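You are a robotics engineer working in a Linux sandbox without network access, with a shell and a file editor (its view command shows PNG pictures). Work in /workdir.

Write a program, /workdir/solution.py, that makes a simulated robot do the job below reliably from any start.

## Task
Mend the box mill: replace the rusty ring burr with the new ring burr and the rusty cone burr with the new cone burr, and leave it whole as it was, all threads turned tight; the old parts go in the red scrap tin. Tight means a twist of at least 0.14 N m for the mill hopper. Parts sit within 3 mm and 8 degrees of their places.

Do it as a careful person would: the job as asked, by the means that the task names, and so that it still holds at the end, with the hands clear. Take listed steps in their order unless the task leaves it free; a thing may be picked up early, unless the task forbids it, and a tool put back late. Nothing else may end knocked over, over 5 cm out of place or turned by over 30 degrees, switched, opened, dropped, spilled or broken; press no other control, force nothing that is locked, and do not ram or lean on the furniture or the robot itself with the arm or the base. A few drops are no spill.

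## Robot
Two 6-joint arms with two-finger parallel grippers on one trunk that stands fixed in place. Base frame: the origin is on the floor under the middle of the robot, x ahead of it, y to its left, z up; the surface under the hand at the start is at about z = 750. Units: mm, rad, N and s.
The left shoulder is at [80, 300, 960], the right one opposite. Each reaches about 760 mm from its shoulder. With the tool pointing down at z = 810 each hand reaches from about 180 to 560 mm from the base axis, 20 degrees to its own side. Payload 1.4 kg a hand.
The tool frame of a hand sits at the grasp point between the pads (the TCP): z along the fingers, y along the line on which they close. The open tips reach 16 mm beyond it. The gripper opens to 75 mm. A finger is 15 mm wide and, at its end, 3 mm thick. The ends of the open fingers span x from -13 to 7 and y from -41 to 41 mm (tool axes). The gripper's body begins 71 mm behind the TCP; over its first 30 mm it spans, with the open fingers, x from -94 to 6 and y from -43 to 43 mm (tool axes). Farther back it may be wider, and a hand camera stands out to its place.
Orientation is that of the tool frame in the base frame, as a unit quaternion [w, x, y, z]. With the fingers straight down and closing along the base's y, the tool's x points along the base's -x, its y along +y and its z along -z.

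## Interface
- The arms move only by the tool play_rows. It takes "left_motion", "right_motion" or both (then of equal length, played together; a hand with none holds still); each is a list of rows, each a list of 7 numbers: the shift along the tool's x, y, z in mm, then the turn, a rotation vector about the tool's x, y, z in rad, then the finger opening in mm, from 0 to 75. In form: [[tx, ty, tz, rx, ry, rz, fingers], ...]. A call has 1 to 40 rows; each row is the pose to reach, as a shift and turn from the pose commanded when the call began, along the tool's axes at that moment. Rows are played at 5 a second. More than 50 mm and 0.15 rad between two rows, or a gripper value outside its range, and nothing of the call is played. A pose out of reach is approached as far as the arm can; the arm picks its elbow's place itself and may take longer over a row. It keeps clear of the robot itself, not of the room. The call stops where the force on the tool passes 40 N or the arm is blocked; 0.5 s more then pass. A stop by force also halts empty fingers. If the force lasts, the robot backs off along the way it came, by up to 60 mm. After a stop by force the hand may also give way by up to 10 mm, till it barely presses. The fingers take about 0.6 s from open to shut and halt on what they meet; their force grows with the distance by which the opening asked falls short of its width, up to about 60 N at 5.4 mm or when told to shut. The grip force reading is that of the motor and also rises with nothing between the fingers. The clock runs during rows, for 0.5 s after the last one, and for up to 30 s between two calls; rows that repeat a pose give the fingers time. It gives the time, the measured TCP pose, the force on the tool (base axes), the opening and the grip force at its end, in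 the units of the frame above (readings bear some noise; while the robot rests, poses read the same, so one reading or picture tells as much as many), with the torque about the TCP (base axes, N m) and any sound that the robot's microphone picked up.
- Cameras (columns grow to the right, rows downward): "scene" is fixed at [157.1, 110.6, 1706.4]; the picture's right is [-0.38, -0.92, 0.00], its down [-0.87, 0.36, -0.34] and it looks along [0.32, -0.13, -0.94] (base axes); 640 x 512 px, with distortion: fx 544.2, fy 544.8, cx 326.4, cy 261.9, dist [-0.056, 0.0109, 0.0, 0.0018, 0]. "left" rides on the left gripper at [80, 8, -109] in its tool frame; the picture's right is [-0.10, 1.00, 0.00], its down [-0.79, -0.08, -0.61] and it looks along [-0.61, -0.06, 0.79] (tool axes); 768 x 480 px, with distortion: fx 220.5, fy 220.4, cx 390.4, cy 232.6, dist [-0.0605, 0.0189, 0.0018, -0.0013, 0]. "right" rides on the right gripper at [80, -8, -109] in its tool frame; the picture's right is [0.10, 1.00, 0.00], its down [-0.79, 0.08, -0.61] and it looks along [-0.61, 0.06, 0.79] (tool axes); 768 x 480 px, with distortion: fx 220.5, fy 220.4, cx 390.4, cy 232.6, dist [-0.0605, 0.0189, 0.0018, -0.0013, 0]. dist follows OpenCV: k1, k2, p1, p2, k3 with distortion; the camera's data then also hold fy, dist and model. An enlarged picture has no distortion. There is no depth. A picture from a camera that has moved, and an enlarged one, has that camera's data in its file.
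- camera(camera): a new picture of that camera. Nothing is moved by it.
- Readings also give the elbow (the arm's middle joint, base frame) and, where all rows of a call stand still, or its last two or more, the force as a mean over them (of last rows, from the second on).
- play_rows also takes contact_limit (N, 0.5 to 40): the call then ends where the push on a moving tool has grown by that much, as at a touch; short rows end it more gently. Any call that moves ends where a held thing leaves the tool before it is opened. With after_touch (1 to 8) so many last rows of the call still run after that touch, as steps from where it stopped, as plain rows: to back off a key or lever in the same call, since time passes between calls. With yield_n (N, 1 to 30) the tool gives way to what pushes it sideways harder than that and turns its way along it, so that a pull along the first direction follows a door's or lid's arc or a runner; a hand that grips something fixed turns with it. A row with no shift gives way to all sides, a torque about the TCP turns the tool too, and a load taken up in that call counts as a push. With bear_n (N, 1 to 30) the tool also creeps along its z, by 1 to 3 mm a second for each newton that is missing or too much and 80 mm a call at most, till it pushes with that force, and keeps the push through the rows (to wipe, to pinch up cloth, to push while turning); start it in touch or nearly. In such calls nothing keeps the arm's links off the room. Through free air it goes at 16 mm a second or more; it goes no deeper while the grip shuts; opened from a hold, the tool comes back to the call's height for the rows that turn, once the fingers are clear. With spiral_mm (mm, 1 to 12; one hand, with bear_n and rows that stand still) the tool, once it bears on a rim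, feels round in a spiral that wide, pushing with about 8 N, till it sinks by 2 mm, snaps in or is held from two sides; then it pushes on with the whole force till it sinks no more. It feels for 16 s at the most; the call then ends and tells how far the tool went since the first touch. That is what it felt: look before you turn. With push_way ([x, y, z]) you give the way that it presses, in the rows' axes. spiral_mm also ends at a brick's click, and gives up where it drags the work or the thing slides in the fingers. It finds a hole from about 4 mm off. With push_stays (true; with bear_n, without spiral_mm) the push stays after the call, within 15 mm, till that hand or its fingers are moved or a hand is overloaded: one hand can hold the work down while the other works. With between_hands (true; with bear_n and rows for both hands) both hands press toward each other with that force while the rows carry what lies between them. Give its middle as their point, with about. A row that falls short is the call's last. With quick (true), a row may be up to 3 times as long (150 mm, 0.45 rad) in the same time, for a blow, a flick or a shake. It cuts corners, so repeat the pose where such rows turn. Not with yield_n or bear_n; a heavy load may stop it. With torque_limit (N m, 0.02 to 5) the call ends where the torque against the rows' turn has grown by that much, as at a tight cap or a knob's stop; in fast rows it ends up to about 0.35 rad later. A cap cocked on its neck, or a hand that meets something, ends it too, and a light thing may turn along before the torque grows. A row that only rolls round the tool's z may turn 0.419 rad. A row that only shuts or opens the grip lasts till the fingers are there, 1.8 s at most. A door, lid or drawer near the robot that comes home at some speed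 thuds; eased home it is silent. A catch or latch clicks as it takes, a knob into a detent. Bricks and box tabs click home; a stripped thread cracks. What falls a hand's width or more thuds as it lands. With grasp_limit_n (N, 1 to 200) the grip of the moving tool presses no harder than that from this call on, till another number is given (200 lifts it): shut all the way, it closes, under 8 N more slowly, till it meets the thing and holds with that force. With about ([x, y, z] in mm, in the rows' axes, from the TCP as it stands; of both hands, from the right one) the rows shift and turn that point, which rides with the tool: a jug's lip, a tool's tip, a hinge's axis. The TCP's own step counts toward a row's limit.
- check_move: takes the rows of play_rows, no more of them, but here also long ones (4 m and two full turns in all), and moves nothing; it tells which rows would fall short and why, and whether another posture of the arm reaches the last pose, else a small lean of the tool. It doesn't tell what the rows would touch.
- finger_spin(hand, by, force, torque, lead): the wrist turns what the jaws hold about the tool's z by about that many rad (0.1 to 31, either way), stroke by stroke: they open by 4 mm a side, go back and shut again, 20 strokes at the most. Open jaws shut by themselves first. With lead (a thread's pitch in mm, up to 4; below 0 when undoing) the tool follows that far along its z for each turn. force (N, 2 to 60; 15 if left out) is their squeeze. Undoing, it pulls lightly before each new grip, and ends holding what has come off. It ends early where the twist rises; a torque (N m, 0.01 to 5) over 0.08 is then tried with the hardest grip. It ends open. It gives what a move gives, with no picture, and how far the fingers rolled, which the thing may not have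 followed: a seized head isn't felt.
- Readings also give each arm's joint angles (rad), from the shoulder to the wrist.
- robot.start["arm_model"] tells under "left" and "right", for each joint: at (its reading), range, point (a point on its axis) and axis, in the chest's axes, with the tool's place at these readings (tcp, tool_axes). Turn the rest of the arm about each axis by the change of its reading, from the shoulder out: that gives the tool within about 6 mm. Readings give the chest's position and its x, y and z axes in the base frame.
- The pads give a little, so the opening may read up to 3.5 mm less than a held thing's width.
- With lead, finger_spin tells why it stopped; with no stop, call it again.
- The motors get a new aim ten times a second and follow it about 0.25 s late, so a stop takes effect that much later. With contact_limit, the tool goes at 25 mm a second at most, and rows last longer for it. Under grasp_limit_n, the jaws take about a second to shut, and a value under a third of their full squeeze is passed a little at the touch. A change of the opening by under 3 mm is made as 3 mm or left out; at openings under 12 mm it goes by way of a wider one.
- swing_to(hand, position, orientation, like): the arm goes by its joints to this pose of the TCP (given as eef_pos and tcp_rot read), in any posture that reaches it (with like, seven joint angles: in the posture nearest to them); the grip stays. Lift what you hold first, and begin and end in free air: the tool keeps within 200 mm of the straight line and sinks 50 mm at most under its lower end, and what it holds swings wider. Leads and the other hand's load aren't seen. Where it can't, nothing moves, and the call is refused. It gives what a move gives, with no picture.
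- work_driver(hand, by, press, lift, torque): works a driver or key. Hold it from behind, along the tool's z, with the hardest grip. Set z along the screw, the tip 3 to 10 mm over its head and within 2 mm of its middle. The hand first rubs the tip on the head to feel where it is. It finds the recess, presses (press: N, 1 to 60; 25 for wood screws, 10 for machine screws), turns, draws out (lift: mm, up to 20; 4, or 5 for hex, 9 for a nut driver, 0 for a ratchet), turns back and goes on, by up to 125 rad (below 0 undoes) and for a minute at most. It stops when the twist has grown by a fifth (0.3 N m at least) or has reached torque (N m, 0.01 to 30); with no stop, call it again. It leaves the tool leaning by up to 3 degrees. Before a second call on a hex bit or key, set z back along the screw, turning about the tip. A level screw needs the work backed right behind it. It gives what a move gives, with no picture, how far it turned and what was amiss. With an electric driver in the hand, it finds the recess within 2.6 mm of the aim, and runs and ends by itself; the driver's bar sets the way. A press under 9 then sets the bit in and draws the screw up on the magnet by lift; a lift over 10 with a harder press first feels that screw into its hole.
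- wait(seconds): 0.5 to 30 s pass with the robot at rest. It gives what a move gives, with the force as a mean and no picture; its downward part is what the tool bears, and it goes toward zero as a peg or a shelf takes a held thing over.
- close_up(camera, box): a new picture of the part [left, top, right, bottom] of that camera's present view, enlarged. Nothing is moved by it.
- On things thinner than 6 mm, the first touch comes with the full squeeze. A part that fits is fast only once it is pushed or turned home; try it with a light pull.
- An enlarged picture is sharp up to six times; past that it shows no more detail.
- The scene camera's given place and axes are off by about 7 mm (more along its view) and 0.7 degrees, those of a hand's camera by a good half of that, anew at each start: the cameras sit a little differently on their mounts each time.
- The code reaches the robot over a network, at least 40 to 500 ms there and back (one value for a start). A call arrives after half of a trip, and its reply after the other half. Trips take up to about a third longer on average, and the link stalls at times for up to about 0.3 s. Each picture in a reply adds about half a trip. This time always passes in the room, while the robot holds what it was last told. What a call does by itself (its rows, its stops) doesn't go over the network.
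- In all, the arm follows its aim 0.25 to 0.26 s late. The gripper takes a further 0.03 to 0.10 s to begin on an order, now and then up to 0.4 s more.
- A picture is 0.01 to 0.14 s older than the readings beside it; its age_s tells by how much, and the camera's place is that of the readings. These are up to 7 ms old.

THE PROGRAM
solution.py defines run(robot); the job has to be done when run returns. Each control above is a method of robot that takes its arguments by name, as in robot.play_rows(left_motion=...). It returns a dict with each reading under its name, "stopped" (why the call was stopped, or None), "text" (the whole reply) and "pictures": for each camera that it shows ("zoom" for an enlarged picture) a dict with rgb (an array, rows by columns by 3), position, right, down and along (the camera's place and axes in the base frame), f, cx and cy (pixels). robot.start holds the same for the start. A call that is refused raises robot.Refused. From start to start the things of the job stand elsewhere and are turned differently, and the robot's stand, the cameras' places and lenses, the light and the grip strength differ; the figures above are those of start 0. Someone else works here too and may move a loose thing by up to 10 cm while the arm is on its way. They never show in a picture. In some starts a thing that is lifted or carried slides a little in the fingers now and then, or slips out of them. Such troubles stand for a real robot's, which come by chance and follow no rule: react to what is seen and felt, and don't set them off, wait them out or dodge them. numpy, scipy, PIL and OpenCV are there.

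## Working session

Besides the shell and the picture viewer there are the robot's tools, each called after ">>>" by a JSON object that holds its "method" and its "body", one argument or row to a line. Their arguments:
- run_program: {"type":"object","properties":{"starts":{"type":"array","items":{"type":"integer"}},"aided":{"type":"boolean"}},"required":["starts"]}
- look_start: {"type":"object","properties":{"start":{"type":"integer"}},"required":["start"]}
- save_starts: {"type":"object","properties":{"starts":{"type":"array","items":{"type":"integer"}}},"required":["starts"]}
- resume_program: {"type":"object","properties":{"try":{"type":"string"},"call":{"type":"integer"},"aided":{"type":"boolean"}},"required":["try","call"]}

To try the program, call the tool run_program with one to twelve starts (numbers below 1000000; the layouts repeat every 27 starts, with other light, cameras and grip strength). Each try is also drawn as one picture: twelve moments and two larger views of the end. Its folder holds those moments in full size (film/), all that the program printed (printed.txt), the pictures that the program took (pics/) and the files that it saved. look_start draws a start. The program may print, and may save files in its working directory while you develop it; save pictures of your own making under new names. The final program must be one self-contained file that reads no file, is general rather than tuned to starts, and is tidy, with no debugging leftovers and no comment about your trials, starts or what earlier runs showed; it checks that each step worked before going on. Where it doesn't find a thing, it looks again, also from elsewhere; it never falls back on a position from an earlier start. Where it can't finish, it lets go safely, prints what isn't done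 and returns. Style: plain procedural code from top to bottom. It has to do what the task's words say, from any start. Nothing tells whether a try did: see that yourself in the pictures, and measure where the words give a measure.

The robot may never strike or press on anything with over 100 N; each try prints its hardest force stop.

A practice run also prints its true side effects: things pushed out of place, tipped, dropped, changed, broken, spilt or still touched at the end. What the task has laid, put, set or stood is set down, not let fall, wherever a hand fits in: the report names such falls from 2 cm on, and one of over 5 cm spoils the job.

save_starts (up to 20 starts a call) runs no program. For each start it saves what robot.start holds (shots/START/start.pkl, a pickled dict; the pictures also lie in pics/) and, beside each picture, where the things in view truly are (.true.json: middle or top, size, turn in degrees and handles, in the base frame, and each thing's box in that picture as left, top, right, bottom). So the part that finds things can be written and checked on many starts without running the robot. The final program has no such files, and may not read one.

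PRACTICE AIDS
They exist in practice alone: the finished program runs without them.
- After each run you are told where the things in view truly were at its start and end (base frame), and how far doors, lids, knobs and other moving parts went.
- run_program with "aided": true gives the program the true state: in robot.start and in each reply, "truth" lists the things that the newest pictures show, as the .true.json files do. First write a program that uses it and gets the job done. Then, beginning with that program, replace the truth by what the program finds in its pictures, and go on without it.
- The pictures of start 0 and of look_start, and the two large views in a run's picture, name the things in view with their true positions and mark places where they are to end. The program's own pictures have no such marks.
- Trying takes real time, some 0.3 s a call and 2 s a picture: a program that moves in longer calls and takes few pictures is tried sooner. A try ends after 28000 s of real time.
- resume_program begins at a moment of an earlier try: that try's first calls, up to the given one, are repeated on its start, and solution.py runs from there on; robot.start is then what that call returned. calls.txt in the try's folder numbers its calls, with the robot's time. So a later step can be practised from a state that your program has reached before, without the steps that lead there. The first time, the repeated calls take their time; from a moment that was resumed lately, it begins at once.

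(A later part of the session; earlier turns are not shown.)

```bash
cd /workdir; sed -n 800,1200p solution.py
```

```text
    first, last = raised(hand, start, height), raised(hand, goal, height)
    a, b = (joints_for(hand, pose) + S['offsets'][hand] for pose in (first, last))
    fine = [forward(hand, q) for q in np.linspace(a, b, 21)]
    steps = np.array([gap(*pair) for pair in zip(fine, fine[1:])]) / np.repeat([40, 0.13], 3)
    n = int(20 * np.linalg.norm(steps.reshape(-1, 3), axis=1).max()) + 1
    return line(start, first, 30) + [forward(hand, q) for q in np.linspace(a, b, n + 1)] + line(last, goal, 30)


def lookout(hand, swing=0.0, tilt=0.35):
    return pointing(swing, tilt), SHOULDER[hand] + 40 * Z + 290 * level(swing)


def parked(hand):
    return lookout(hand, 0.5 * SIDE[hand])


def travel(hand, goal):
    """Take the tool to the goal by the lowest way that keeps clear; the other arm first gets out of the way."""
    if S['busy'] != hand:
        travel(S['busy'], parked(S['busy']))
        S['busy'] = hand
    start, solids = tool(hand), obstacles(hand)
    if norm(gap(start, goal) / np.repeat([5, 0.03], 3)) < 1:
        return
    if np.isnan([joints_for(hand, start), joints_for(hand, goal)]).any():
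        raise Trouble('a pose is out of reach')
    balls = np.vstack([hand_balls(opening(hand)), hand_balls(max(S['fingers'][hand], opening(hand)))]
                      + [load_balls(*S['held'][hand]) for _ in S['held'].keys() & {hand}])
    ends = np.minimum(*(clearances(hand, pose, balls, solids) for pose in (start, goal)))
    for margin in (30, 14, 6, 1):
        for rise in range(0, 260, 25):
            poses = route(hand, start, goal, max(start[1][2], goal[1][2]) + rise)
            fine = (pose for a, b in zip([start] + poses, poses) for pose in line(a, b, 15, 0.07))
            if all(slack(joints_for(hand, pose)) > min(slack(joints(hand)) - 0.03, 0)
                   and (clearances(hand, pose, balls, solids) > np.minimum(ends - 2, margin)).all() for pose in fine):
                follow(hand, poses)
                return
    raise Trouble('the %s arm finds no clear way' % hand)


def look_at(hand, point, away, yaw=0.0, tilt=0.2):
    """Go where the camera has a free view of the point: the fingers aim at it, as near to this attitude as may be."""
    ahead, solids = bearing(hand, point), obstacles(hand)
    yaw += 0.15 * S['attempt'] * (-1) ** S['attempt']  # each new attempt looks from elsewhere
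    balls = np.vstack([hand_balls(75)] + [load_balls(*S['held'][hand]) for _ in S['held'].keys() & {hand}])
    screens = [placed(BODY, IDENTITY, -12)] + [s for s in solids_about() if distances(s, point[None]).min() > 20]
    views = []
    for tip in np.arange(-50, 55, 5) * DEG:
        for turn in (0, -0.4, 0.4, -0.8, 0.8, -1.3, 1.3):
            R = rot(-tip * level(ahead + np.pi / 2)) @ pointing(ahead + yaw + turn, tilt)
            for more in (0, 30, 60, 100):
                pose = R, point - (away + more) * R[:, 2]
                views.append((6 * tip ** 2 + 2 * turn ** 2 + more / 60 + strain(hand, pose), pose))
    for cost, pose in sorted(views, key=lambda view: view[0]):
        if cost < np.inf and clearances(hand, pose, balls, solids).min() > 20:
            if not hidden(point[None], chain(pose, S['mount'][hand])[1], np.vstack(screens))[0]:
                if hand not in S['held']:
                    S['fingers'][hand] = 75.0
                travel(hand, pose)
                return
    raise Trouble('the %s hand has no view of a place' % hand)


# ---------------------------------------------------------------- looking

def mounted(hand, pic, skip):
    """Give the picture its camera's true pose, and note all that blocks its view but the things to skip."""
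    here = tool(hand)
    blockers = [placed(hand_solids(opening(hand)), here), placed(BODY, IDENTITY, -15), *solids_about(skip, -2)]
    if hand in S['held'] and S['held'][hand][0] not in skip:
        name, grip = S['held'][hand]
        blockers.append(placed(model(name)['solids'], chain(here, grip), 1))
    return dict(pic, pose=chain(here, S['mount'][hand]), blockers=np.vstack(blockers))


def close_up(hand, point, half, skip=()):
    """An enlarged picture that takes in half a width of so many mm round the point."""
    view = mounted(hand, S['views'][hand], skip)
    rows, columns = view['rgb'].shape[:2]
    slant = unit(point - view['pose'][1]) @ view['pose'][0][:, 2]
    reach = np.clip(half * px_per_mm(view, point) / max(slant, 0.5), rows / 12, rows / 2) * np.array([columns / rows, 1])
    centre = np.clip(project(view, point)[0], reach, [columns, rows] - reach)
    box = [int(round(v)) for v in (*(centre - reach), *(centre + reach))]
    for _ in range(3):
        pic = as_picture(act('close_up', camera=hand, box=box)['pictures']['zoom'])
        if norm(pic['pose'][1] - reading(hand, 'eef_pos') - forward(hand, joints(hand))[0] @ S['eye'][hand]) < 1.5:
            break
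        act('wait', seconds=0.5)  # the arm had not yet come to rest
    return mounted(hand, pic, skip)


def measure_mount(hand):
    """Find the camera's true place on the hand from its view of the open fingers."""
    pic = close_up(hand, tool(hand)[1], 40)
    pic.update(pose=S['mount'][hand], blockers=np.zeros((0, 14, 4)))
    edges, axes = finger_edges(opening(hand)), pic['pose'][0]
    guesses = [shifted(IDENTITY, depth * axes[:, 2]) for depth in range(-16, 17, 2)]
    score, pose = match(pic, lambda eye: edges, guesses, 14, 0.5, (4, 0.3), axes)
    if score > S['mount score'][hand]:
        S['mount'][hand], S['mount score'][hand] = chain(inverse(pose), S['mount'][hand]), score


def variants(name, pose, rise, turns):
    """The pose and its like: higher, lower, and turned by these rotation vectors, given in degrees."""
    return [turned(shifted(pose, k * rise * Z), rot(turn * DEG), middle(name, pose)) for k in (-1, 0, 1) for turn in turns]


def measure_roughly(hand, name, pose):
    """A big thing's score and pose, where the arm's own pose may be some degrees off."""
    pic, edges = close_up(hand, middle(name, pose), model(name)['size'] + 35, [name] + riders(name)), model(name)['edges']
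    guesses = variants(name, pose, 14, [yaw * Z for yaw in range(-10, 11, 5)])
    firsts = [match(pic, edges, guesses, 38, grain, (30, 5))[1] for grain in (1.5, 3)]
    turns = [3 * (yaw * Z + tip) for yaw in (-1, 0, 1) for tip in (0, X, -X, Y, -Y)]
    score, found = best(match(pic, edges, variants(name, first, 8, turns), 12, 1.5, (30, 5)) for first in firsts)
    score *= min(1, in_view(pic, edges, found) / 0.6)
    return score, found


def measure(hand, name, pose, reach):
    """A thing's score and pose in a close-up of where it is thought to be."""
    shape = model(name)
    pic = close_up(hand, middle(name, pose), shape['size'] + reach / 2, [name] + riders(name))
    if name in BIG:
        guesses = variants(name, levelled(pose), 5, [-4 * Z, 0 * Z, 4 * Z])
        score, found = match(pic, shape['edges'], guesses, reach, 1, (4, (0.6, 0.6, 3)))
    else:
        spreads = (4, 4, 2), (4, 4, 5 if name == 'crank' else 1e-3)
        score, found = preferring([match(pic, shape['edges'], variants(name, way, 3, [0 * Z]), reach, 0.7, spreads)
                                   for way in either_way_up(name, pose)])
        score *= min(1, in_view(pic, shape['edges'], found) / 0.5)
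    return score, found


def sight(hand, name, reach):
    """Make sure that a thing is where it is thought to be, and take its pose anew."""
    score, pose = measure(hand, name, S['poses'][name], reach)
    if score < model(name)['sure']:
        S['unsure'].add(name)
        raise Trouble('the %s is not where it was' % name)
    note(name, pose)


def see_held(hand):
    """Measure how the part sits in the fingers; it may have slid or swung."""
    name, grip = S['held'][hand]
    shape, pose = model(name), chain(tool(hand), grip)
    pic = close_up(hand, middle(name, pose), shape['size'] + 8, [name])
    closing, pads = tool(hand)[0][:, 1], apply(tool(hand), 8 * Z)
    slid = [shifted(turned(pose, rot(swing * DEG * closing), pads), -sunk * Z) for swing in range(-24, 25, 8) for sunk in (0, 4, 8)]
    spreads, axes = (2, (3, 3, 3 if name == 'crank' else 1e-3)), pic['pose'][0]
    score, found = preferring([match(pic, shape['edges'], [way], 4, 0.6, spreads, axes) for way in either_way_up(name, pose)]
                              + [match(pic, shape['edges'], slid, 6, 0.6, spreads, axes)])
    if score > shape['sure'] - 0.05:
        S['held'][hand], S['poses'][name] = (name, chain(inverse(tool(hand)), found)), found


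# ---------------------------------------------------------------- finding the big things

GRID = np.dstack([*np.mgrid[40:760:4, -720:720:4], np.full((180, 360), TABLE)])
LOOKOUTS = (('left', 0, 0.35), ('right', 0, 0.35), ('right', -0.7, 0), ('right', 0.7, 0.35), ('left', -0.7, 0.35),
            ('left', 0.7, 0), ('left', -0.5, 0), ('right', 0.5, 0), ('right', -0.4, 0.35), ('left', 0.4, 0.35))


def likeness(pic, name):
    """How much each point of the table looks like the red tin or the pale board; for the mill, what is in view."""
    points = (GRID + 15 * Z).reshape(-1, 3)
    shown = seen(pic, points).reshape(180, 360)
    rgb = sample(pic['rgb'].astype(np.float32), project(pic, points).reshape(180, 360, 2)) + 1
    (r, g, b), light = np.moveaxis(rgb, 2, 0) / rgb.sum(2), rgb.sum(2) / np.median(rgb.sum(2)[shown])
    return shown * {'tin': (r - g - 1.5 * (g - b) - 0.05) / 0.15,
                      'board': np.minimum(2 * g - r - b + 0.03, g - b - 0.04) / 0.04 * (light - 0.7).clip(0, 0.4) / 0.4,
                      'mill': np.ones_like(r)}[name].clip(0, 1)


def apart(results, name, distance, count):
    """The first so many of these (score, pose) that differ from each other."""
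    kept = []
    for score, pose in results:
        if all(norm(middle(name, pose) - middle(name, other)) > distance or pose[0][:, 2] @ other[0][:, 2] < 0.9
               for _, other in kept):
            kept.append((score, pose))
        if len(kept) == count:
            break
    return kept


def spot(hand, wide, name):
    """Look for a big thing in a wide picture, and make sure of it in a close-up."""
    shape, colour, eye = model(name), likeness(wide, name), wide['pose'][1]
    likely = cv2.dilate(cv2.blur(colour, (17, 17)), np.ones((19, 19))) > 0.35
    likely &= (np.linalg.norm(GRID[..., :2], axis=2) < 730) & (np.linalg.norm((GRID - eye)[..., :2], axis=2) < 480)
    guesses = [(rot(yaw * DEG * Z), tile) for tile in GRID[9::18, 9::18][likely[9::18, 9::18]]
               for yaw in range(0, shape['period'], 10)]
    if not guesses:
        return
    fits = []
    for _, guess in apart(seek([wide], shape['edges'], guesses, 45, 2.5), name, 40, 6):
        ray = guess[1] - eye
        variants = [turned(shifted(guess, depth * ray), rot(yaw * DEG * Z), guess[1] + depth * ray)
                    for yaw in (-5, 0, 5) for depth in (-0.08, 0, 0.08)]
        score, pose = match(wide, shape['edges'], variants, 15, 2, (30, (3, 3, 6)))
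        tint = colour[np.linalg.norm(GRID - guess[1], axis=2) < 40].sum() / 314
        if score > 0.5 and tint > 0.35 and in_view(wide, shape['edges'], pose) > 0.5:
            fits.append((score, pose))
    for _, guess in sorted(fits, key=lambda result: -result[0])[:2]:
        score, pose = measure_roughly(hand, name, guess)
        standing = lean(pose) < 10 * DEG and abs(pose[1][2] - TABLE) < 45
        if score > shape['sure'] + 0.05 and standing and in_view(wide, shape['edges'], pose) > 0.6:
            R, foot = turned(pose, rot(np.cross(pose[0][:, 2], Z) / 2), eye)  # half of its lean is put down to the arm
            note(name, levelled((R, eye + (foot - eye) * (eye[2] - TABLE) / (eye[2] - foot[2]))))
            return


def survey():
    """Look round until the mill, the tin and the board are all found: from here if one was lost, then from on high."""
    stations = [(hand, lookout(hand, swing, tilt)) for hand, swing, tilt in LOOKOUTS]
    for hand, station in [(S['busy'], tool(S['busy']))] * bool(S['poses']) + stations:
        if S['unsure'] & set(BIG):
            travel(hand, station)
            wide = mounted(hand, as_picture(act('camera', camera=hand)['pictures'][hand]), set(S['poses']) - {
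                name for name, _ in S['held'].values()})
            for name in BIG:
                if name in S['unsure']:
                    spot(hand, wide, name)
    for name in S['unsure'] & set(BIG):
        raise Trouble('the %s is nowhere to be seen' % name)


def nearest_hand(point, hands):
    return min(hands, key=lambda hand: span(hand, point))


def inspect(name):
    """Go and have a good look at a big thing."""
    hand = nearest_hand(middle(name), S['calibrated'])
    look_at(hand, middle(name), 160)
    score, pose = measure_roughly(hand, name, levelled(S['poses'][name]))
    if score < model(name)['sure']:
        S['unsure'].add(name)
        raise Trouble('the %s is not where it was' % name)
    note(name, levelled(pose))


# ---------------------------------------------------------------- calibrating the arms

def solve_offsets(hand, sightings, start):
    """The joints' offsets and the thing's pose that best explain some sightings of it, and the worst miss.
    A sighting holds the joint readings and the camera's pose in the thing's frame."""
    offsets, pose = np.zeros(6), start
    prior = 1 / np.square([0.8 * DEG, 1.5 * DEG, 1.5 * DEG, 3 * DEG, 2 * DEG, 3 * DEG, 30, 30, 1.5, 10 * DEG])
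    for _ in range(5):
        normal, pull, misses = np.diag(prior), -prior * np.r_[offsets, gap(start, pose)[[0, 1, 2, 5]]], []
        for q, camera in sightings:
            seen_at, here = chain(chain(pose, camera), inverse(S['mount'][hand])), forward(hand, q + offsets)
            by_joints = [gap(here, forward(hand, q + offsets + 1e-5 * e)) / 1e-5 for e in np.eye(6)]
            by_thing = [*np.eye(6)[:3], np.r_[np.cross(Z, seen_at[1] - pose[1]), Z]]
            rows, weight = np.vstack([by_joints, -np.array(by_thing)]), stiffness(1.4, 0.25)
            misses.append(gap(here, seen_at))
            normal, pull = normal + rows @ weight @ rows.T, pull + rows @ weight @ misses[-1]
        step = np.linalg.solve(normal, pull)
        offsets, pose = offsets + step[:6], nudged(pose, np.r_[step[6:9], 0, 0, step[9]])
    return offsets, pose, max(norm(miss[:3]) for miss in misses)


def calibrate(hand, name):
    """The joints read some degrees wrong: learn by how much from four views of a big thing."""
    sightings = []
    for yaw, tilt in ((0, 0.1), (-1, 0.4), (0, 0.6), (1, 0.2)):
        look_at(hand, middle(name), 150, yaw, tilt)
        if S['mount score'][hand] < 0.72:
            measure_mount(hand)
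        score, pose = measure_roughly(hand, name, S['poses'][name])
        if score > model(name)['sure']:
            sightings.append((joints(hand), chain(inverse(pose), chain(tool(hand), S['mount'][hand]))))
            S['offsets'][hand], pose, miss = solve_offsets(hand, sightings, S['poses'][name])
            note(name, levelled(pose))
        elif not sightings:
            break
    if len(sightings) < 3 or miss > 5 or S['mount score'][hand] < 0.55:
        S['offsets'][hand] = np.zeros(6)
        S['unsure'].add(name)
        raise Trouble('the views of the %s do not agree' % name)
    S['calibrated'].append(hand)


# ---------------------------------------------------------------- finding the parts

def attitudes(name, tilts, step):
    """The part tilted by each of these angles, in all directions that look different; the crank tilts sideways."""
    axis, differs = (X, lambda tilt: True) if name == 'crank' else (Y, lambda tilt: tilt % 180)
    return [rot(yaw * DEG * Z) @ rot(tilt * DEG * axis) for tilt in tilts for yaw in range(0, 360, step if differs(tilt) else 360)]


def rests(name, point):
    """The poses in which a part may have come to rest about this point: flat, or leaning on something near."""
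    beyond = {big: outside(big, point) for big in BIG}
    turns = attitudes(name, model(name)['tilts'], 20)
    if name == 'crank':  # upside down it rests on hub and knob, a little aslant
        turns = attitudes(name, (0, 90, -90), 9) + [R @ rot(8 * DEG * Y) for R in attitudes(name, (180,), 9)]
    floors = [model(big)['top'][2] for big in BIG if beyond[big] < 15] + [0] * bool(min(beyond.values()) > -15)
    if beyond['mill'] < 0:
        floors += (135, 143, 150) if name == 'crank' else (88, 96, 104)
    ways = [(floor, R) for floor in floors for R in turns]
    if name != 'crank' and distances(np.vstack(solids_about([name])), point[None] + (min(floors) + 10) * Z).min() < 35:
        ways += [(min(floors) + 8 * (beyond['mill'] < 0), R) for R in attitudes(name, (20, 40, 65, 115, 140), 30)]
    return [resting(name, R, point + floor * Z) for floor, R in ways]


def fallen_back(name):
    """The poses of a part that has dropped down the spindle."""
    return [chain(S['poses']['mill'], (R, (model(name)['home'] + rise) * Z))
            for R in attitudes(name, (0,), 4) for rise in (0, 4, 8)]


def eye_catchers(pics, centre):
    """The points of the table within a hand's length of the centre over which all the pictures show something small."""
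    points = GRID[np.linalg.norm((GRID - centre)[..., :2], axis=2) < 180]
    floors = points + np.outer([80 * (outside('mill', point) < 0) for point in points], Z)
    values = np.zeros(len(points))
    for rise in (10, 22, 34):
        shown = np.array([seen(pic, floors + rise * Z) for pic in pics])
        logs = np.log([speckle(pic, floors + rise * Z, 1, 7) + 0.01 for pic in pics])
        values = np.maximum(values, np.exp((logs * shown).sum(0) / shown.sum(0).clip(min=1)) * np.sqrt(shown.mean(0)))
    places = []
    while len(places) < 20 and values.max() > 0.15:
        places.append(points[values.argmax()])
        values[np.linalg.norm(points - places[-1], axis=1) < 25] = 0
    return places


def candidates(name, pics, centre):
    """Where these pictures most likely show the part: (score, pose), the best first."""
    edges, size = model(name)['edges'], model(name)['size']
    groups = [(rests(name, place), 0.85 * size, (3, 8), 0) for place in eye_catchers(pics, centre)]
    if over_mill(S['poses'][name]):
        groups.append((fallen_back(name), 3, (1.5, 2), 0.15))
    results = []
    for guesses, reach, spreads, favour in groups:
        for _, guess in apart(seek(pics, edges, guesses, reach, size / 21), name, 8, 4):
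            _, pose = fit(pics, edges, guess, spreads, size / 21 * np.array([1.7, 1.7, 1.2, 1.2, 0.8, 0.8]))
            shown = np.array([in_view(pic, edges, pose) for pic in pics])
            scores = [all_round(pic, edges, fit([pic], edges, pose, (1, 1), (0.8, 0.5, 0.3, 0.3))[1]) for pic in pics]
            results.append((favour + (scores * (shown / 0.7).clip(max=1)) @ shown / max(shown.sum(), 1), pose))
    results = apart(sorted(results, key=lambda result: -result[0]), name, 8, 4)
    return results


def scrutinize(hand, name, guess):
    """Go near, and see how surely this is the part; the rusty burrs are told from the new ones by their mottled skin."""
    shape = model(name)
    look_at(hand, middle(name, guess), 80)
    _, pose = measure(hand, name, guess, 10)
    pic = close_up(hand, middle(name, pose), shape['size'] + 4, [name])
    skin = apply(pose, (0.7 * shape['corners'] + 0.3 * shape['corners'][:, None]).reshape(-1, 3))
    skin = skin[seen(pic, skin)]
    if not len(skin) or in_view(pic, shape['edges'], pose) < 0.4:
        return 0.0, pose
    mottled = np.median(speckle(pic, skin, 1 / 3, 2))
    if name.startswith('new' if mottled > 0.135 else 'rusty'):
        return 0.0, pose
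    return all_round(pic, shape['edges'], pose), pose


def search(name):
    """Look for a part from three sides: on the mill if it was lost there, round where it was last, then farther afield."""
    for big in BIG:
        if outside(big, S['poses'][name][1]) < 60:
            inspect(big)
    last = S['poses'][name][1]
    places = [last * [1, 1, 0] + (TABLE + 20) * Z + out * level(k * np.pi / 2) for k, out in enumerate((0, 0, 170, 170, 170, 170))]
    if over_mill(S['poses'][name]):
        places.insert(0, apply(S['poses']['mill'], 110 * Z))
    for k, place in enumerate(places):
        hand, pics, results = nearest_hand(place, S['calibrated']), [], [(0.7, None)]
        if not 150 < span(hand, place) < 700:
            continue
        for yaw in (0.4, -1.2, 1.2) if k % 2 else (-0.8, 0.8, 0):
            look_at(hand, place, 150, yaw, 0.25)
            pics.append(close_up(hand, place, 150, [name]))
        for likely, guess in candidates(name, pics, place):
            if likely > max(0.25, best(results)[0] - 0.75):
                with suppress(Trouble):
                    proof, pose = scrutinize(hand, name, guess)
                    results.append((likely + proof if proof > 0.2 else 0, pose))
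        if best(results)[1]:
            note(name, best(results)[1])
            return
    raise Trouble('the %s is nowhere to be seen' % name)


# ---------------------------------------------------------------- choosing grips and places
# A grip is the part's pose in the tool frame.  A goal is 'mill', 'tin', 'table' (upright) or 'side' (lying).

SPINS = np.array([rot(yaw * DEG * Z) for yaw in range(0, 360, 10)])


def upward(point):
    """The way in which to leave a point: straight up, but slanting outward by the edge of the robot's stand."""
    beyond = BODY[0, :4] @ np.r_[point, 1]
    return Z + 0.6 * BODY[0, beyond.argmax(), :3] * (beyond.max() < 25)
```

```bash
cd /workdir; sed -n 1200,1754p solution.py
```

```text
def tightness(hand, name, grip=None):
    """A measure for poses of the tool: how crowded it is round this part and on the way up.
    With a grip, the part in the fingers counts too.  The fingers must not take the tin's wall along with the part."""
    solids, fingers = obstacles(hand, [name]), hand_balls(model(name)['gape'])
    loaded = np.vstack([fingers, load_balls(name, grip)]) if grip else fingers
    walls = placed(MODELS['tin']['solids'], S['poses']['tin'])
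    shutting = np.vstack([hand_balls(model(name)['width'] + more)[:, :3] for more in (-8, 4)])

    def measure_at(pose):
        worst = 0 if distances(walls, apply(pose, shutting)).min() > 1 else np.inf
        for rise, balls in ((0, fingers), (12, loaded), (HOVER, fingers)):
            if worst < np.inf:
                worst = max(worst, crowding(hand, shifted(pose, rise * upward(pose[1])), balls, solids))
        return worst
    return measure_at


def easiest(hand, poses, costs, rise, tight):
    """Among the tool's poses, the one that is easiest to take and to leave upward: cost and pose."""
    costs = costs + np.maximum(strain(hand, poses), strain(hand, shifted(poses, rise * Z)))
    R, p = np.broadcast_to(poses[0], costs.shape + (3, 3)), np.broadcast_to(poses[1], costs.shape + (3,))
    least, choice, tried = np.inf, None, 0
    ranks = np.unique(np.geomspace(1, np.isfinite(costs).sum() + 1, 600).astype(int).clip(max=costs.size)) - 1
    for i in zip(*np.unravel_index(np.argsort(costs, axis=None)[ranks], costs.shape)):
        if costs[i] >= least or tried > 60:
            break
        cost = costs[i] + tight((R[i], p[i]))
        tried += cost < np.inf
        if cost < least:
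            least, choice = cost, (R[i], p[i])
    return least, choice


def lift_for(name):
    pose = S['poses'][name]
    return max(TABLE + ALOFT - apply(pose, model(name)['corners'])[:, 2].min(), 0) if on_spindle(pose) else HOVER


def approaches(name):
    """Sets of turns that put the fingers on either side of the part as it lies, each with the points to hold."""
    R, holds = S['poses'][name][0], model(name)['holds']
    if name != 'crank':
        return [(rot(heading(R[2]) * Z) @ SPINS, holds)]
    if abs(R[2, 2]) > 0.7:  # standing or upside down: across its arm
        return [(SPINS[[k]], holds[:1] if R[2, 2] > 0 else [(8, 10)]) for k in range(36) if abs(wrap(k, 18)) <= 4]
    by_the_ends = np.array([rot(way * np.pi / 2 * X) for way in (1, -1)])
    return [(SPINS[[9, 27]], holds[1:]), (by_the_ends, [(10, 13)])]  # lying: between hub and knob, or by the hub's ends


def grips(hand, name):
    """For each slant of the fingers to the part, the easiest way to take it as it lies: (cost, grip)."""
    pose, tight, ways = S['poses'][name], tightness(hand, name), []
    for spins, holds in approaches(name):
        for slant in range(-175, 185, 5):
            R = pose[0] @ spins @ pointing(0, slant * DEG)
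            R = R[(R[:, 2, 2] < -0.5) & (abs(R[:, 2, 1]) < 0.45)]
            for k, (height, depth) in enumerate(holds if len(R) else ()):
                poses = R, apply(pose, height * Z) - depth * R[:, :, 2]
                cost, choice = easiest(hand, poses, 0.2 * k + 6 * R[:, 2, 1] ** 2, lift_for(name), tight)
                if choice:
                    ways.append((cost, chain(inverse(choice), pose)))
    return ways


def table_spots(name, taker):
    """Free points of the table near the things on it, and how ill each would suit the hand that comes for the part."""
    points = GRID[::5, ::5].reshape(-1, 3)
    near = distances(fence([S['poses'][big][1] for big in BIG], 180 - model(name)['size']), points)[0] < 0
    free = distances(np.vstack(solids_about([name])), points + 3 * Z).min(0) - min(model(name)['size'], 32)
    ok, away = near & (free > 12) & (points[:, 0] > 240), span(taker, points)
    costs = 30 / free.clip(12, 60) + ((away - 350) / 120) ** 2 + 4 * (abs(away - 345) > 110)
    return points[ok], costs[ok]


def from_the_top(name, R):
    """The tool's pose, as seen from the foot of a lying part, in which it can take the part to stand it up."""
    height, depth = model(name)['holds'][0]
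    turn = pointing(heading(-R[:, 2]), 35 * DEG)
    return turn, height * R[:, 2] - depth * turn[:, 2]


def ways_to_rest(hand, name, grip, goal):
    """The attitudes in which this grip can set the part down: (cost, pose over the origin).
    A part may be let go of a little askew, as it then rocks to its rest."""
    tilts = {'tin': model(name)['tilts'], 'table': (0,), 'side': model(name)['tilts'][1:2]}[goal]
    axis, leans = grip[0][1], (0, -10, 10, -18, 18)
    if name == 'crank' and abs(axis[0]) < 0.9:  # it rests only with its arm level; upside down, it is tipped over sideways
        axis, leans = X, (0, 45, -45) if goal == 'side' else (0,)
    ways = [(6 * (off * DEG) ** 2, spin @ rot((tilt + off) * DEG * axis))
            for tilt in {*tilts, *np.negative(tilts)} for off in leans for spin in SPINS]
    if goal == 'tin':
        across = level(bearing(hand, middle('tin')) + np.pi / 2)
        ways += [(6 * tip ** 2, rot(-tip * across) @ R) for cost, R in ways if not cost for tip in (0.2, 0.4, 0.6)]
    return [(cost, resting(name, R, np.zeros(3))) for cost, R in ways if R[2] @ grip[0][2] < -0.5]


def choose_place(hand, name, grip, goal, taker):
    """The easiest pose in which to leave the part at that goal: its cost, and the pose or None."""
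    shape, hold, tight_empty = model(name), inverse(grip), tightness(hand, name)
    tight = tight_empty if goal == 'mill' else tightness(hand, name, grip)
    if goal == 'mill':
        if hand != S['worker'] or -hold[0][2, 2] < np.cos(33 * DEG):
            return np.inf, None
        mill = S['poses']['mill']
        R = mill[0] @ (S['crank turn'][None] if name == 'crank' else SPINS)
        feet, costs, rise = apply(mill, shape['home'] * Z), 0, ALOFT - shape['home']
    else:
        ways = ways_to_rest(hand, name, grip, goal)
        if goal == 'tin':
            points = apply(S['poses']['tin'], [[x, y, 4] for x in range(-44, 45, 11) for y in range(-30, 31, 10)])
            costs = np.zeros(len(points))
        else:
            points, costs = table_spots(name, taker if goal == 'table' else hand)
        if not ways or not len(points):
            return np.inf, None
        R = np.array([pose[0] for _, pose in ways])[:, None]
        feet = np.array([pose[1] for _, pose in ways])[:, None] + points
        costs, rise = np.array([cost for cost, _ in ways])[:, None] + costs, HOVER
    if goal == 'side':
        turns, shifts = (np.array(column)[:, None] for column in zip(*(from_the_top(name, pose[0]) for _, pose in ways)))
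        costs = costs + strain(hand, (turns, feet + shifts))

    def trouble(pose):
        part = chain(pose, grip)
        return tight(pose) + (tight_empty(shifted(from_the_top(name, part[0]), part[1])) if goal == 'side' else 0)

    cost, choice = easiest(hand, (R @ hold[0], feet + R @ hold[1]), costs, rise, trouble)
    return cost, choice and chain(choice, grip)


def plan(name, aim):
    """The next move of a part toward its aim: hand, grip, goal and the part's pose there."""
    taker = nearest_hand(middle('tin'), S['calibrated']) if aim == 'tin' else S['worker']
    if holder(name):
        ways = [(0, holder(name), S['held'][holder(name)][1])]
    else:
        ways = [(cost, hand, grip) for hand in S['calibrated'] for cost, grip in grips(hand, name)]
    for goal in dict.fromkeys((aim, 'table', 'side')):
        moves = []
        for cost, hand, grip in sorted(ways, key=lambda way: way[0]):
            if len(moves) < 8:
                more, pose = choose_place(hand, name, grip, goal, taker)
                if pose:
                    moves.append((-cost - more, (hand, grip, goal, pose)))
        if moves:
            return best(moves)[1]
    if not holder(name):
        S['unsure'].add(name)
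    raise Trouble('no hand can move the %s' % name)


def hopper_stroke(hand, way):
    """The widest easy turn of the hand round the hopper: the tool's first pose in the mill's frame, and the angle."""
    mill, tight = S['poses']['mill'], tightness(hand, 'hopper')
    ahead = bearing(hand, mill[1]) - heading(mill[0][:, 0])
    for half in range(100, 10, -10):
        for tilt in (10, 15, 20, 25, 30):
            turns = [pointing(ahead + way * yaw * DEG, tilt * DEG) for yaw in range(-half, half + 1, 10)]
            poses = [(R, 116 * Z - 10 * R[:, 2]) for R in turns]
            if all(strain(hand, shifted(chain(mill, pose), rise * Z)) < 1.2 and tight(chain(mill, pose)) < 3
                   for pose in poses for rise in (0, HOVER)):
                return poses[0], 2 * half * DEG
    raise Trouble('the hopper is out of reach')


# ---------------------------------------------------------------- moving parts

SQUEEZE = 55


def backed_off(pose, way=Z):
    """The tool drawn back from a part, as nearly along this way as the fingers on either side of it allow."""
    closing = pose[0][:, 1]
    return shifted(pose, HOVER * (way - (way @ closing) * closing))


def descend(hand, name, goal):
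    """Lower the open fingers round a part and shut them."""
    glide(hand, goal, 10)
    if norm(gap(tool(hand), goal)[:3]) < 12:
        settle(hand, goal, 1)
    if norm(gap(tool(hand), goal)[:3]) < 6:
        set_fingers(hand, 0, grasp_limit_n=SQUEEZE)
    if abs(opening(hand) - model(name)['width']) > 3:
        S['unsure'].add(name)
        raise Trouble('the fingers missed the %s' % name)


def let_go(hand, name):
    S['held'].pop(hand, None)
    set_fingers(hand, model(name)['gape'])
    glide(hand, backed_off(tool(hand)), 12)


def try_pull(hand):
    """Make sure by a light pull that the hopper is off its thread."""
    before = tool(hand)[1][2]
    glide(hand, shifted(tool(hand), 16 * Z), 4)
    if tool(hand)[1][2] < before + 5:
        glide(hand, shifted(tool(hand), -14 * Z), 4)
        let_go(hand, 'hopper')
        note_thread(THREAD - np.pi)
        raise Trouble('the hopper is not yet free')


def take(hand, name, grip):
    """Pick a part up and lift it clear."""
    S['fingers'][hand] = float(model(name)['gape'])
    goal = chain(S['poses'][name], inverse(grip))
    up = upward(goal[1])
    for _ in range(3):
        travel(hand, backed_off(goal, up))
        if on_spindle(S['poses'][name]):
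            sight(hand, 'mill', 26)
        if name in riders('tin'):
            sight(hand, 'tin', 32)
        if norm(in_mill(S['poses'][name])[1][:2]) > 2:
            sight(hand, name, 26)
        aimed, goal = goal, chain(S['poses'][name], inverse(grip))
        if strain(hand, goal) == np.inf or tightness(hand, name)(shifted(goal, 2 * Z)) == np.inf:
            raise Trouble('the %s lies otherwise than it seemed' % name)
        if norm(gap(aimed, goal)[:3]) < 5:
            break
    rise = lift_for(name)
    descend(hand, name, goal)
    S['held'][hand] = name, chain(inverse(tool(hand)), S['poses'][name])
    lifted = shifted(tool(hand), rise * up)
    if name == 'hopper' and on_spindle(S['poses'][name]):
        try_pull(hand)
    glide(hand, lifted, 8)
    settle(hand, lifted, 2)
    see_held(hand)


def set_down(hand, name, pose, goal):
    """Stand the held part on the table or in the tin."""
    travel(hand, chain(shifted(pose, HOVER * Z), inverse(S['held'][hand][1])))
    if goal == 'tin':
        spot = chain(inverse(S['poses']['tin']), pose)
        sight(hand, 'tin', 32)
        pose = chain(S['poses']['tin'], spot)
    see_held(hand)
    grip = S['held'][hand][1]
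    down = chain(pose, inverse(grip))
    if strain(hand, down) == np.inf or tightness(hand, name, grip)(shifted(down, 2 * Z)) == np.inf:
        raise Trouble('there is no room for the %s as it is held' % name)
    glide(hand, shifted(down, 8 * Z), 10)
    settle(hand, shifted(down, 8 * Z), 1.5)
    glide(hand, shifted(down, -3 * Z), 3)
    if norm(gap(tool(hand), down)[:3]) > 14:
        raise Trouble('something is in the way of the %s' % name)
    let_go(hand, name)
    tilt = min(model(name)['tilts'], key=lambda tilt: abs(tilt * DEG - lean(pose))) * DEG
    R = rot((tilt - lean(pose)) * unit(np.cross(Z, pose[0][:, 2]))) @ pose[0]
    S['poses'][name] = resting(name, R, middle(name, pose) * [1, 1, 0] + (TABLE + 4 * (goal == 'tin')) * Z)
    sight(hand, name, 15)


def height_of(name):
    return in_mill(S['poses'][name])[1][2]


def on_axis(hand, R, height):
    """The tool's pose that holds its part on the mill's axis, turned by R and with its foot at this height."""
    return chain(chain(S['poses']['mill'], (R, height * Z)), inverse(S['held'][hand][1]))


def thread_in(hand, name, R, aside):
    """Lower the held part home; tells whether it went.  Short steps that all lead downward keep the sticky
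    joints going one way, so that each step can put the aim right.  On a rim, light circling finds the way in."""
    mouth, home = model(name)['mouth'], model(name)['home']
    settle(hand, on_axis(hand, R, max(height_of(name), mouth + 15)), 1.5)
    glide(hand, on_axis(hand, R, mouth + 12), 10)
    sight(hand, 'mill', 5)
    see_held(hand)
    for above in (9, 6, 3.5, 1.5, -6):
        glide(hand, shifted(on_axis(hand, R, mouth + above), aside), 2.5)
    if height_of(name) > mouth - 3:
        centre = on_axis(hand, R, height_of(name) - 1.5)
        follow(hand, [shifted(centre, min(1 + k / 6, 3.5) * level(k * np.pi / 4)) for k in range(20)] + [centre])
    for _ in range(2):
        if home + 2 < height_of(name) < mouth - 3:
            glide(hand, on_axis(hand, R, home - 1.5), 6)
    return height_of(name) < home + 4


def fit_in(hand, name, pose):
    """Take the held part to its place in the mill, and let go of it there."""
    R = in_mill(pose)[0]
    travel(hand, on_axis(hand, R, ALOFT))
    sight(hand, 'mill', 20)
    see_held(hand)
    if choose_place(hand, name, S['held'][hand][1], 'mill', hand)[1] is None:
        raise Trouble('the %s has shifted in the fingers' % name)
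    S['heard'] = ''
    if not any(thread_in(hand, name, R, 0.8 * (k > 1) * level(k * np.pi / 2)) for k in range(6)):
        raise Trouble('the %s does not go in' % name)
    if name == 'crank':
        snap_on(hand)
    let_go(hand, name)
    S['poses'][name] = chain(S['poses']['mill'], (R, model(name)['home'] * Z))
    sight(hand, 'mill', 5)
    sight(hand, name, 5)


def snap_on(hand):
    """Push the crank home, ever harder until it snaps; then ease off."""
    press(hand, 30, 12)
    for _ in range(5):
        if 'snap' in S['heard']:
            break
        if follow(hand, line(tool(hand), shifted(tool(hand), -8 * Z), 3), contact_limit=20)['stopped']:
            break
    for _ in range(2):
        press(hand, 1, 10)


def arrived(name, aim):
    pose = S['poses'][name]
    if holder(name):
        return False
    if aim == 'tin':
        return outside('tin', middle(name)) < -5 and middle(name)[2] < TABLE + 32
    if aim == 'table':
        return pose[1][2] < TABLE + 25 and lean(pose) < 10 * DEG and abs(span(S['worker'], pose[1]) - 345) < 135
    R, foot = in_mill(pose)
    if name == 'crank' and ('snap' not in S['heard'] or norm(rotvec(R @ S['crank turn'].T)) > 6 * DEG):
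        return False
    return abs(foot - model(name)['home'] * Z).max() < 3 and lean((R, foot)) < 5 * DEG


def bring(name, aim):
    """Get a part to its aim, by way of the table where one grip or one hand won't do."""
    for _ in range(5):
        if name in S['unsure']:
            search(name)
        if arrived(name, aim):
            return
        if not holder(name):
            hand, grip, _, _ = plan(name, aim)
            take(hand, name, grip)
        hand, _, goal, pose = plan(name, aim)
        if goal == 'mill':
            fit_in(hand, name, pose)
        else:
            set_down(hand, name, pose, goal)
    raise Trouble('the %s does not get there' % name)


# ---------------------------------------------------------------- the hopper's thread

def circle_hopper(hand, angle, step=0.13, **options):
    """Swing the tool round the mill's axis, along the thread; gives how far it went and whether it was stopped."""
    start, foot = tool(hand), S['poses']['mill'][1]
    poses = [shifted(turned(start, rot(a * Z), foot), a / (2 * np.pi) * PITCH * Z)
             for a in np.linspace(0, angle, int(abs(angle) / step) + 2)[1:]]
    stopped = follow(hand, poses, **options)['stopped']
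    return angle / 2 + wrap(gap(start, tool(hand))[5] - angle / 2), stopped


def grip_hopper(hand, start, back):
    """Take the hopper at the start of a stroke: from afar, or by opening and swinging back."""
    if back:
        set_fingers(hand, 75)
        circle_hopper(hand, back)
        sight(hand, 'mill', 5)
    else:
        S['fingers'][hand] = 75.0
        for _ in range(2):
            travel(hand, shifted(chain(S['poses']['mill'], start), HOVER * Z))
            sight(hand, 'mill', 20)
    descend(hand, 'hopper', chain(S['poses']['mill'], start))


def note_thread(angle):
    S['thread'] = angle
    rise = np.clip(angle - THREAD, -THREAD, 0) / (2 * np.pi) * PITCH
    S['poses']['hopper'] = chain(S['poses']['mill'], shifted(IDENTITY, (MODELS['hopper']['home'] + rise) * Z))


def unscrew_hopper():
    """Turn the hopper a little farther than its thread is long."""
    hand, went = S['worker'], 0
    start, stroke = hopper_stroke(hand, 1)
    while S['thread'] < THREAD + 0.3:
        grip_hopper(hand, start, -went)
        went, _ = circle_hopper(hand, np.clip(THREAD + 0.6 - S['thread'], 0.8, stroke))
        note_thread(S['thread'] + went)
    let_go(hand, 'hopper')
    sight(hand, 'mill', 5)


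def tighten_hopper():
    """Turn the hopper down until it twice withstands a twist well over the one asked for."""
    hand, went, stops = S['worker'], 0, 0
    start, stroke = hopper_stroke(hand, -1)
    while stops < 2:
        if S['thread'] < -np.pi:
            raise Trouble('the hopper does not get tight')
        grip_hopper(hand, start, went)
        went, mill = 0, S['poses']['mill']
        while stops < 2 and went < stroke - 0.35:
            far = S['thread'] > 1.2 and not stops
            angle = min(stroke - went, S['thread'] - 0.8 if far else 0.5)
            turn, stopped = circle_hopper(hand, -angle, 0.13 if far else 0.04, torque_limit=0.35)
            went, stops = went - turn, stops + 1 if stopped else 0
            note_thread(S['thread'] + turn)
            if not far:
                sight(hand, 'mill', 5)
                if abs(gap(mill, S['poses']['mill'])[5]) > 4 * DEG:
                    stops = 2
    let_go(hand, 'hopper')
    sight(hand, 'mill', 5)
    sight(hand, 'hopper', 5)
    left = (in_mill(S['poses']['hopper'])[1][2] - MODELS['ring']['home']) / PITCH * 2 * np.pi
    if left > 0.55 * THREAD:
        note_thread(min(left, THREAD))
        raise Trouble('the hopper is stuck high on its thread')
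    note_thread(0)


# ---------------------------------------------------------------- the job

def begin(robot):
    S.clear()
    S.update(robot=robot, now=robot.start, busy='left', heard='', thread=0, attempt=0, held={}, poses={}, calibrated=[],
             unsure={*BIG, 'new ring', 'new cone'}, views={}, mount={}, eye={}, offsets={}, fingers={})
    S['mount score'] = dict.fromkeys(SIDE, 0.4)
    for hand in SIDE:
        S['offsets'][hand], S['fingers'][hand] = np.zeros(6), 75.0
        S['views'][hand] = as_picture(robot.start['pictures'][hand])
        S['mount'][hand] = chain(inverse(tool(hand)), S['views'][hand]['pose'])
        S['eye'][hand] = S['mount'][hand][1]


def get_ready():
    """Calibrate the hand that works on the mill and the one that fetches the spares."""
    S['worker'] = nearest_hand(middle('mill'), SIDE)
    for name in ('mill', 'board'):
        hand = nearest_hand(middle(name), SIDE)
        if hand not in S['calibrated']:
            calibrate(hand, name)
    inspect('tin')
    S['poses'].update({'new ring': S['poses']['board'], 'new cone': S['poses']['board']})


def study_mill():
    """Note the parts in the mill, and which way its crank points."""
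    hand = S['worker']
    look_at(hand, apply(S['poses']['mill'], 130 * Z), 110)
    sight(hand, 'mill', 20)
    hub = chain(S['poses']['mill'], shifted(IDENTITY, MODELS['crank']['home'] * Z))
    pic = close_up(hand, hub[1], 90, BIG)
    guesses = [(hub[0] @ rot(yaw * DEG * Z), hub[1]) for yaw in range(0, 360, 3)]
    score, pose = match(pic, crank_edges, guesses, 3, 0.8, (1.5, (0.5, 0.5, 3)))
    if score < MODELS['crank']['sure']:
        raise Trouble('the crank is not to be seen')
    S['crank turn'] = rot(heading(in_mill(pose)[0][:, 0]) * Z)
    S['poses']['crank'] = hub[0] @ S['crank turn'], hub[1]
    for name in ('rusty ring', 'rusty cone'):
        S['poses'][name] = chain(S['poses']['mill'], shifted(IDENTITY, model(name)['home'] * Z))
    note_thread(0)


def remove_hopper():
    if S['thread'] < THREAD:
        unscrew_hopper()
    bring('hopper', 'table')


def fit_hopper():
    if S['thread'] <= -np.pi:
        remove_hopper()
    if S['thread'] >= THREAD:
        bring('hopper', 'mill')
    tighten_hopper()


def withdraw():
    """After a mishap: open fingers that hold no load, and go straight up until all is clear."""
    hand = S['busy']
    if hand not in S['held'] and not S['fingers'][hand]:
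        set_fingers(hand, min(opening(hand) + 22, 75))
    height = tool(hand)[1][2] + HOVER
    if 'mill' in S['poses'] and norm(in_mill(tool(hand))[1][:2]) < 70:
        height = TABLE + ALOFT + HOVER
    if tool(hand)[1][2] < TABLE + ALOFT + HOVER - 10:
        goal = raised(hand, tool(hand), height)
        glide(hand, goal, 10)
        settle(hand, goal, 3)


def persist(step, *arguments):
    """Try a step until it has worked, or too often; tells which."""
    for attempt in range(6):
        S['attempt'] = attempt
        try:
            if attempt:
                withdraw()
            survey()
            step(*arguments)
            return True
        except Trouble as trouble:
            print('Trouble:', trouble)
    return False


def unload():
    """Set down on the table whatever is still held."""
    withdraw()
    for hand, (name, _) in list(S['held'].items()):
        _, _, goal, pose = plan(name, 'table')
        set_down(hand, name, pose, goal)


def unload_here():
    """Lower whatever is still held until it touches, and let go."""
    for hand, (name, _) in list(S['held'].items()):
        fall = apply(S['poses'][name], model(name)['corners'])[:, 2].min() - TABLE + 3
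        follow(hand, line(tool(hand), shifted(tool(hand), -fall * Z), 5), contact_limit=10)
        let_go(hand, name)


def stand_back():
    travel(S['busy'], parked(S['busy']))


JOB = (('find the things', get_ready),
       ('find the crank', study_mill),
       ('set the new ring burr ready', bring, 'new ring', 'table'),
       ('set the new cone burr ready', bring, 'new cone', 'table'),
       ('take the crank off', bring, 'crank', 'table'),
       ('take the hopper off', remove_hopper),
       ('put the rusty cone burr in the tin', bring, 'rusty cone', 'tin'),
       ('put the rusty ring burr in the tin', bring, 'rusty ring', 'tin'),
       ('fit the new ring burr', bring, 'new ring', 'mill'),
       ('fit the new cone burr', bring, 'new cone', 'mill'),
       ('screw the hopper on tight', fit_hopper),
       ('push the crank on', bring, 'crank', 'mill'))


def run(robot):
    begin(robot)
    for done, (_, *step) in enumerate(JOB):
        if not persist(*step):
            print('Not done:', '; '.join(what for what, *_ in JOB[done:]))
            break
    else:
        print('The mill is mended and the old burrs are in the tin.')
    S['unsure'].clear()
    if S['held'] and not persist(unload):
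        persist(unload_here)
    persist(stand_back)
```

```bash
cd /workdir; cat dev/ed.py; awk 'length>120{print FILENAME": "FNR": "$0}' src/*.py; grep -n "dbg" src/*.py | wc -l
```

```text
def sub(p,a,b,new):
    p='/workdir/src/'+p;s=open(p).read();i=s.index(a);j=s.index(b,i) if b else len(s)
    open(p,'w').write(s[:i]+new+s[j:])
def rep(p,a,new):
    p='/workdir/src/'+p;s=open(p).read();assert s.count(a)==1,(a,s.count(a));open(p,'w').write(s.replace(a,new))
A,B,C,D,E_,F,G,H,I,J='a_head.py b_arm.py c_edges.py d_fit.py e_state.py f_room.py g_see.py h_plan.py i_work.py j_run.py'.split()
src/b_arm.py: 98:     reply = act('play_rows', **{hand + '_motion': [[*map(float, move), S['fingers'][hand]] for move in moves]}, **options)
src/c_edges.py: 89:         return np.vstack([top, circle(25.8, 50, 60), circle(7.9, 50, 30), circle(3.6, 50, 16), facing(foot, eye), sides])
src/c_edges.py: 102:     edges = [fillet(9.9, 19.6, 2.4, 40, eye), flanks(9.9, 4, 9.9, 17, 10, eye), foot if eye[2] < 0 else facing(foot, eye),
src/c_edges.py: 111:     """The box; with the hopper while that is screwed down, else with the seat and spindle unless a lost part may hide them."""
src/c_edges.py: 117:         edges += [circle(25.3, 93.3, 60), circle(21.05, 93.3, 60), flanks(2.97, 105, 2.97, 149, 14, eye), circle(1.8, 151.4, 8)]
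src/d_fit.py: 190:     return best(fit([pic], shape, pose, spreads, widths) for _, pose in seek([pic], shape, guesses, reach, grain, plane)[:5])
src/f_room.py: 13:     balls += [(-44, 0, -125, 36), (-44, 0, -160, 36), (10, 0, -135, 12), (35, 0, -130, 12), (60, 0, -125, 12), (88, 0, -119, 27)]
src/f_room.py: 14:     for z, back, thick in ((14.5, -7.5, 3), (12.5, -9.7, 3), (9, -12, 3.6), (4, -15.5, 4.6), (-2, -19.6, 6), (-10, -25, 8),
src/g_see.py: 18:     reach = np.clip(half * px_per_mm(view, point) / max(slant, 0.5), rows / 12, rows / 2) * np.array([columns / rows, 1])
src/g_see.py: 43:     return [turned(shifted(pose, k * rise * Z), rot(turn * DEG), middle(name, pose)) for k in (-1, 0, 1) for turn in turns]
src/g_see.py: 48:     pic, edges = close_up(hand, middle(name, pose), model(name)['size'] + 35, [name] + riders(name)), model(name)['edges']
src/g_see.py: 89:     slid = [shifted(turned(pose, rot(swing * DEG * closing), pads), -sunk * Z) for swing in range(-24, 25, 8) for sunk in (0, 4, 8)]
src/g_see.py: 91:     score, found = preferring([match(pic, shape['edges'], [way], 4, 0.6, spreads, axes) for way in either_way_up(name, pose)]
src/g_see.py: 234:     return [rot(yaw * DEG * Z) @ rot(tilt * DEG * axis) for tilt in tilts for yaw in range(0, 360, step if differs(tilt) else 360)]
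src/g_see.py: 293:     """Go near, and see how surely this is the part; the rusty burrs are told from the new ones by their mottled skin."""
src/g_see.py: 303:     dbg('  scrutiny', name, all_round(pic, shape['edges'], pose), 'mottled', mottled, middle(name, pose), lean(pose) / DEG)
src/g_see.py: 310:     """Look for a part from three sides: on the mill if it was lost there, round where it was last, then farther afield."""
src/g_see.py: 315:     places = [last * [1, 1, 0] + (TABLE + 20) * Z + out * level(k * np.pi / 2) for k, out in enumerate((0, 0, 170, 170, 170, 170))]
src/h_plan.py: 99:     if name == 'crank' and abs(axis[0]) < 0.9:  # it rests only with its arm level; upside down, it is tipped over sideways
src/h_plan.py: 132:         turns, shifts = (np.array(column)[:, None] for column in zip(*(from_the_top(name, pose[0]) for _, pose in ways)))
25
```

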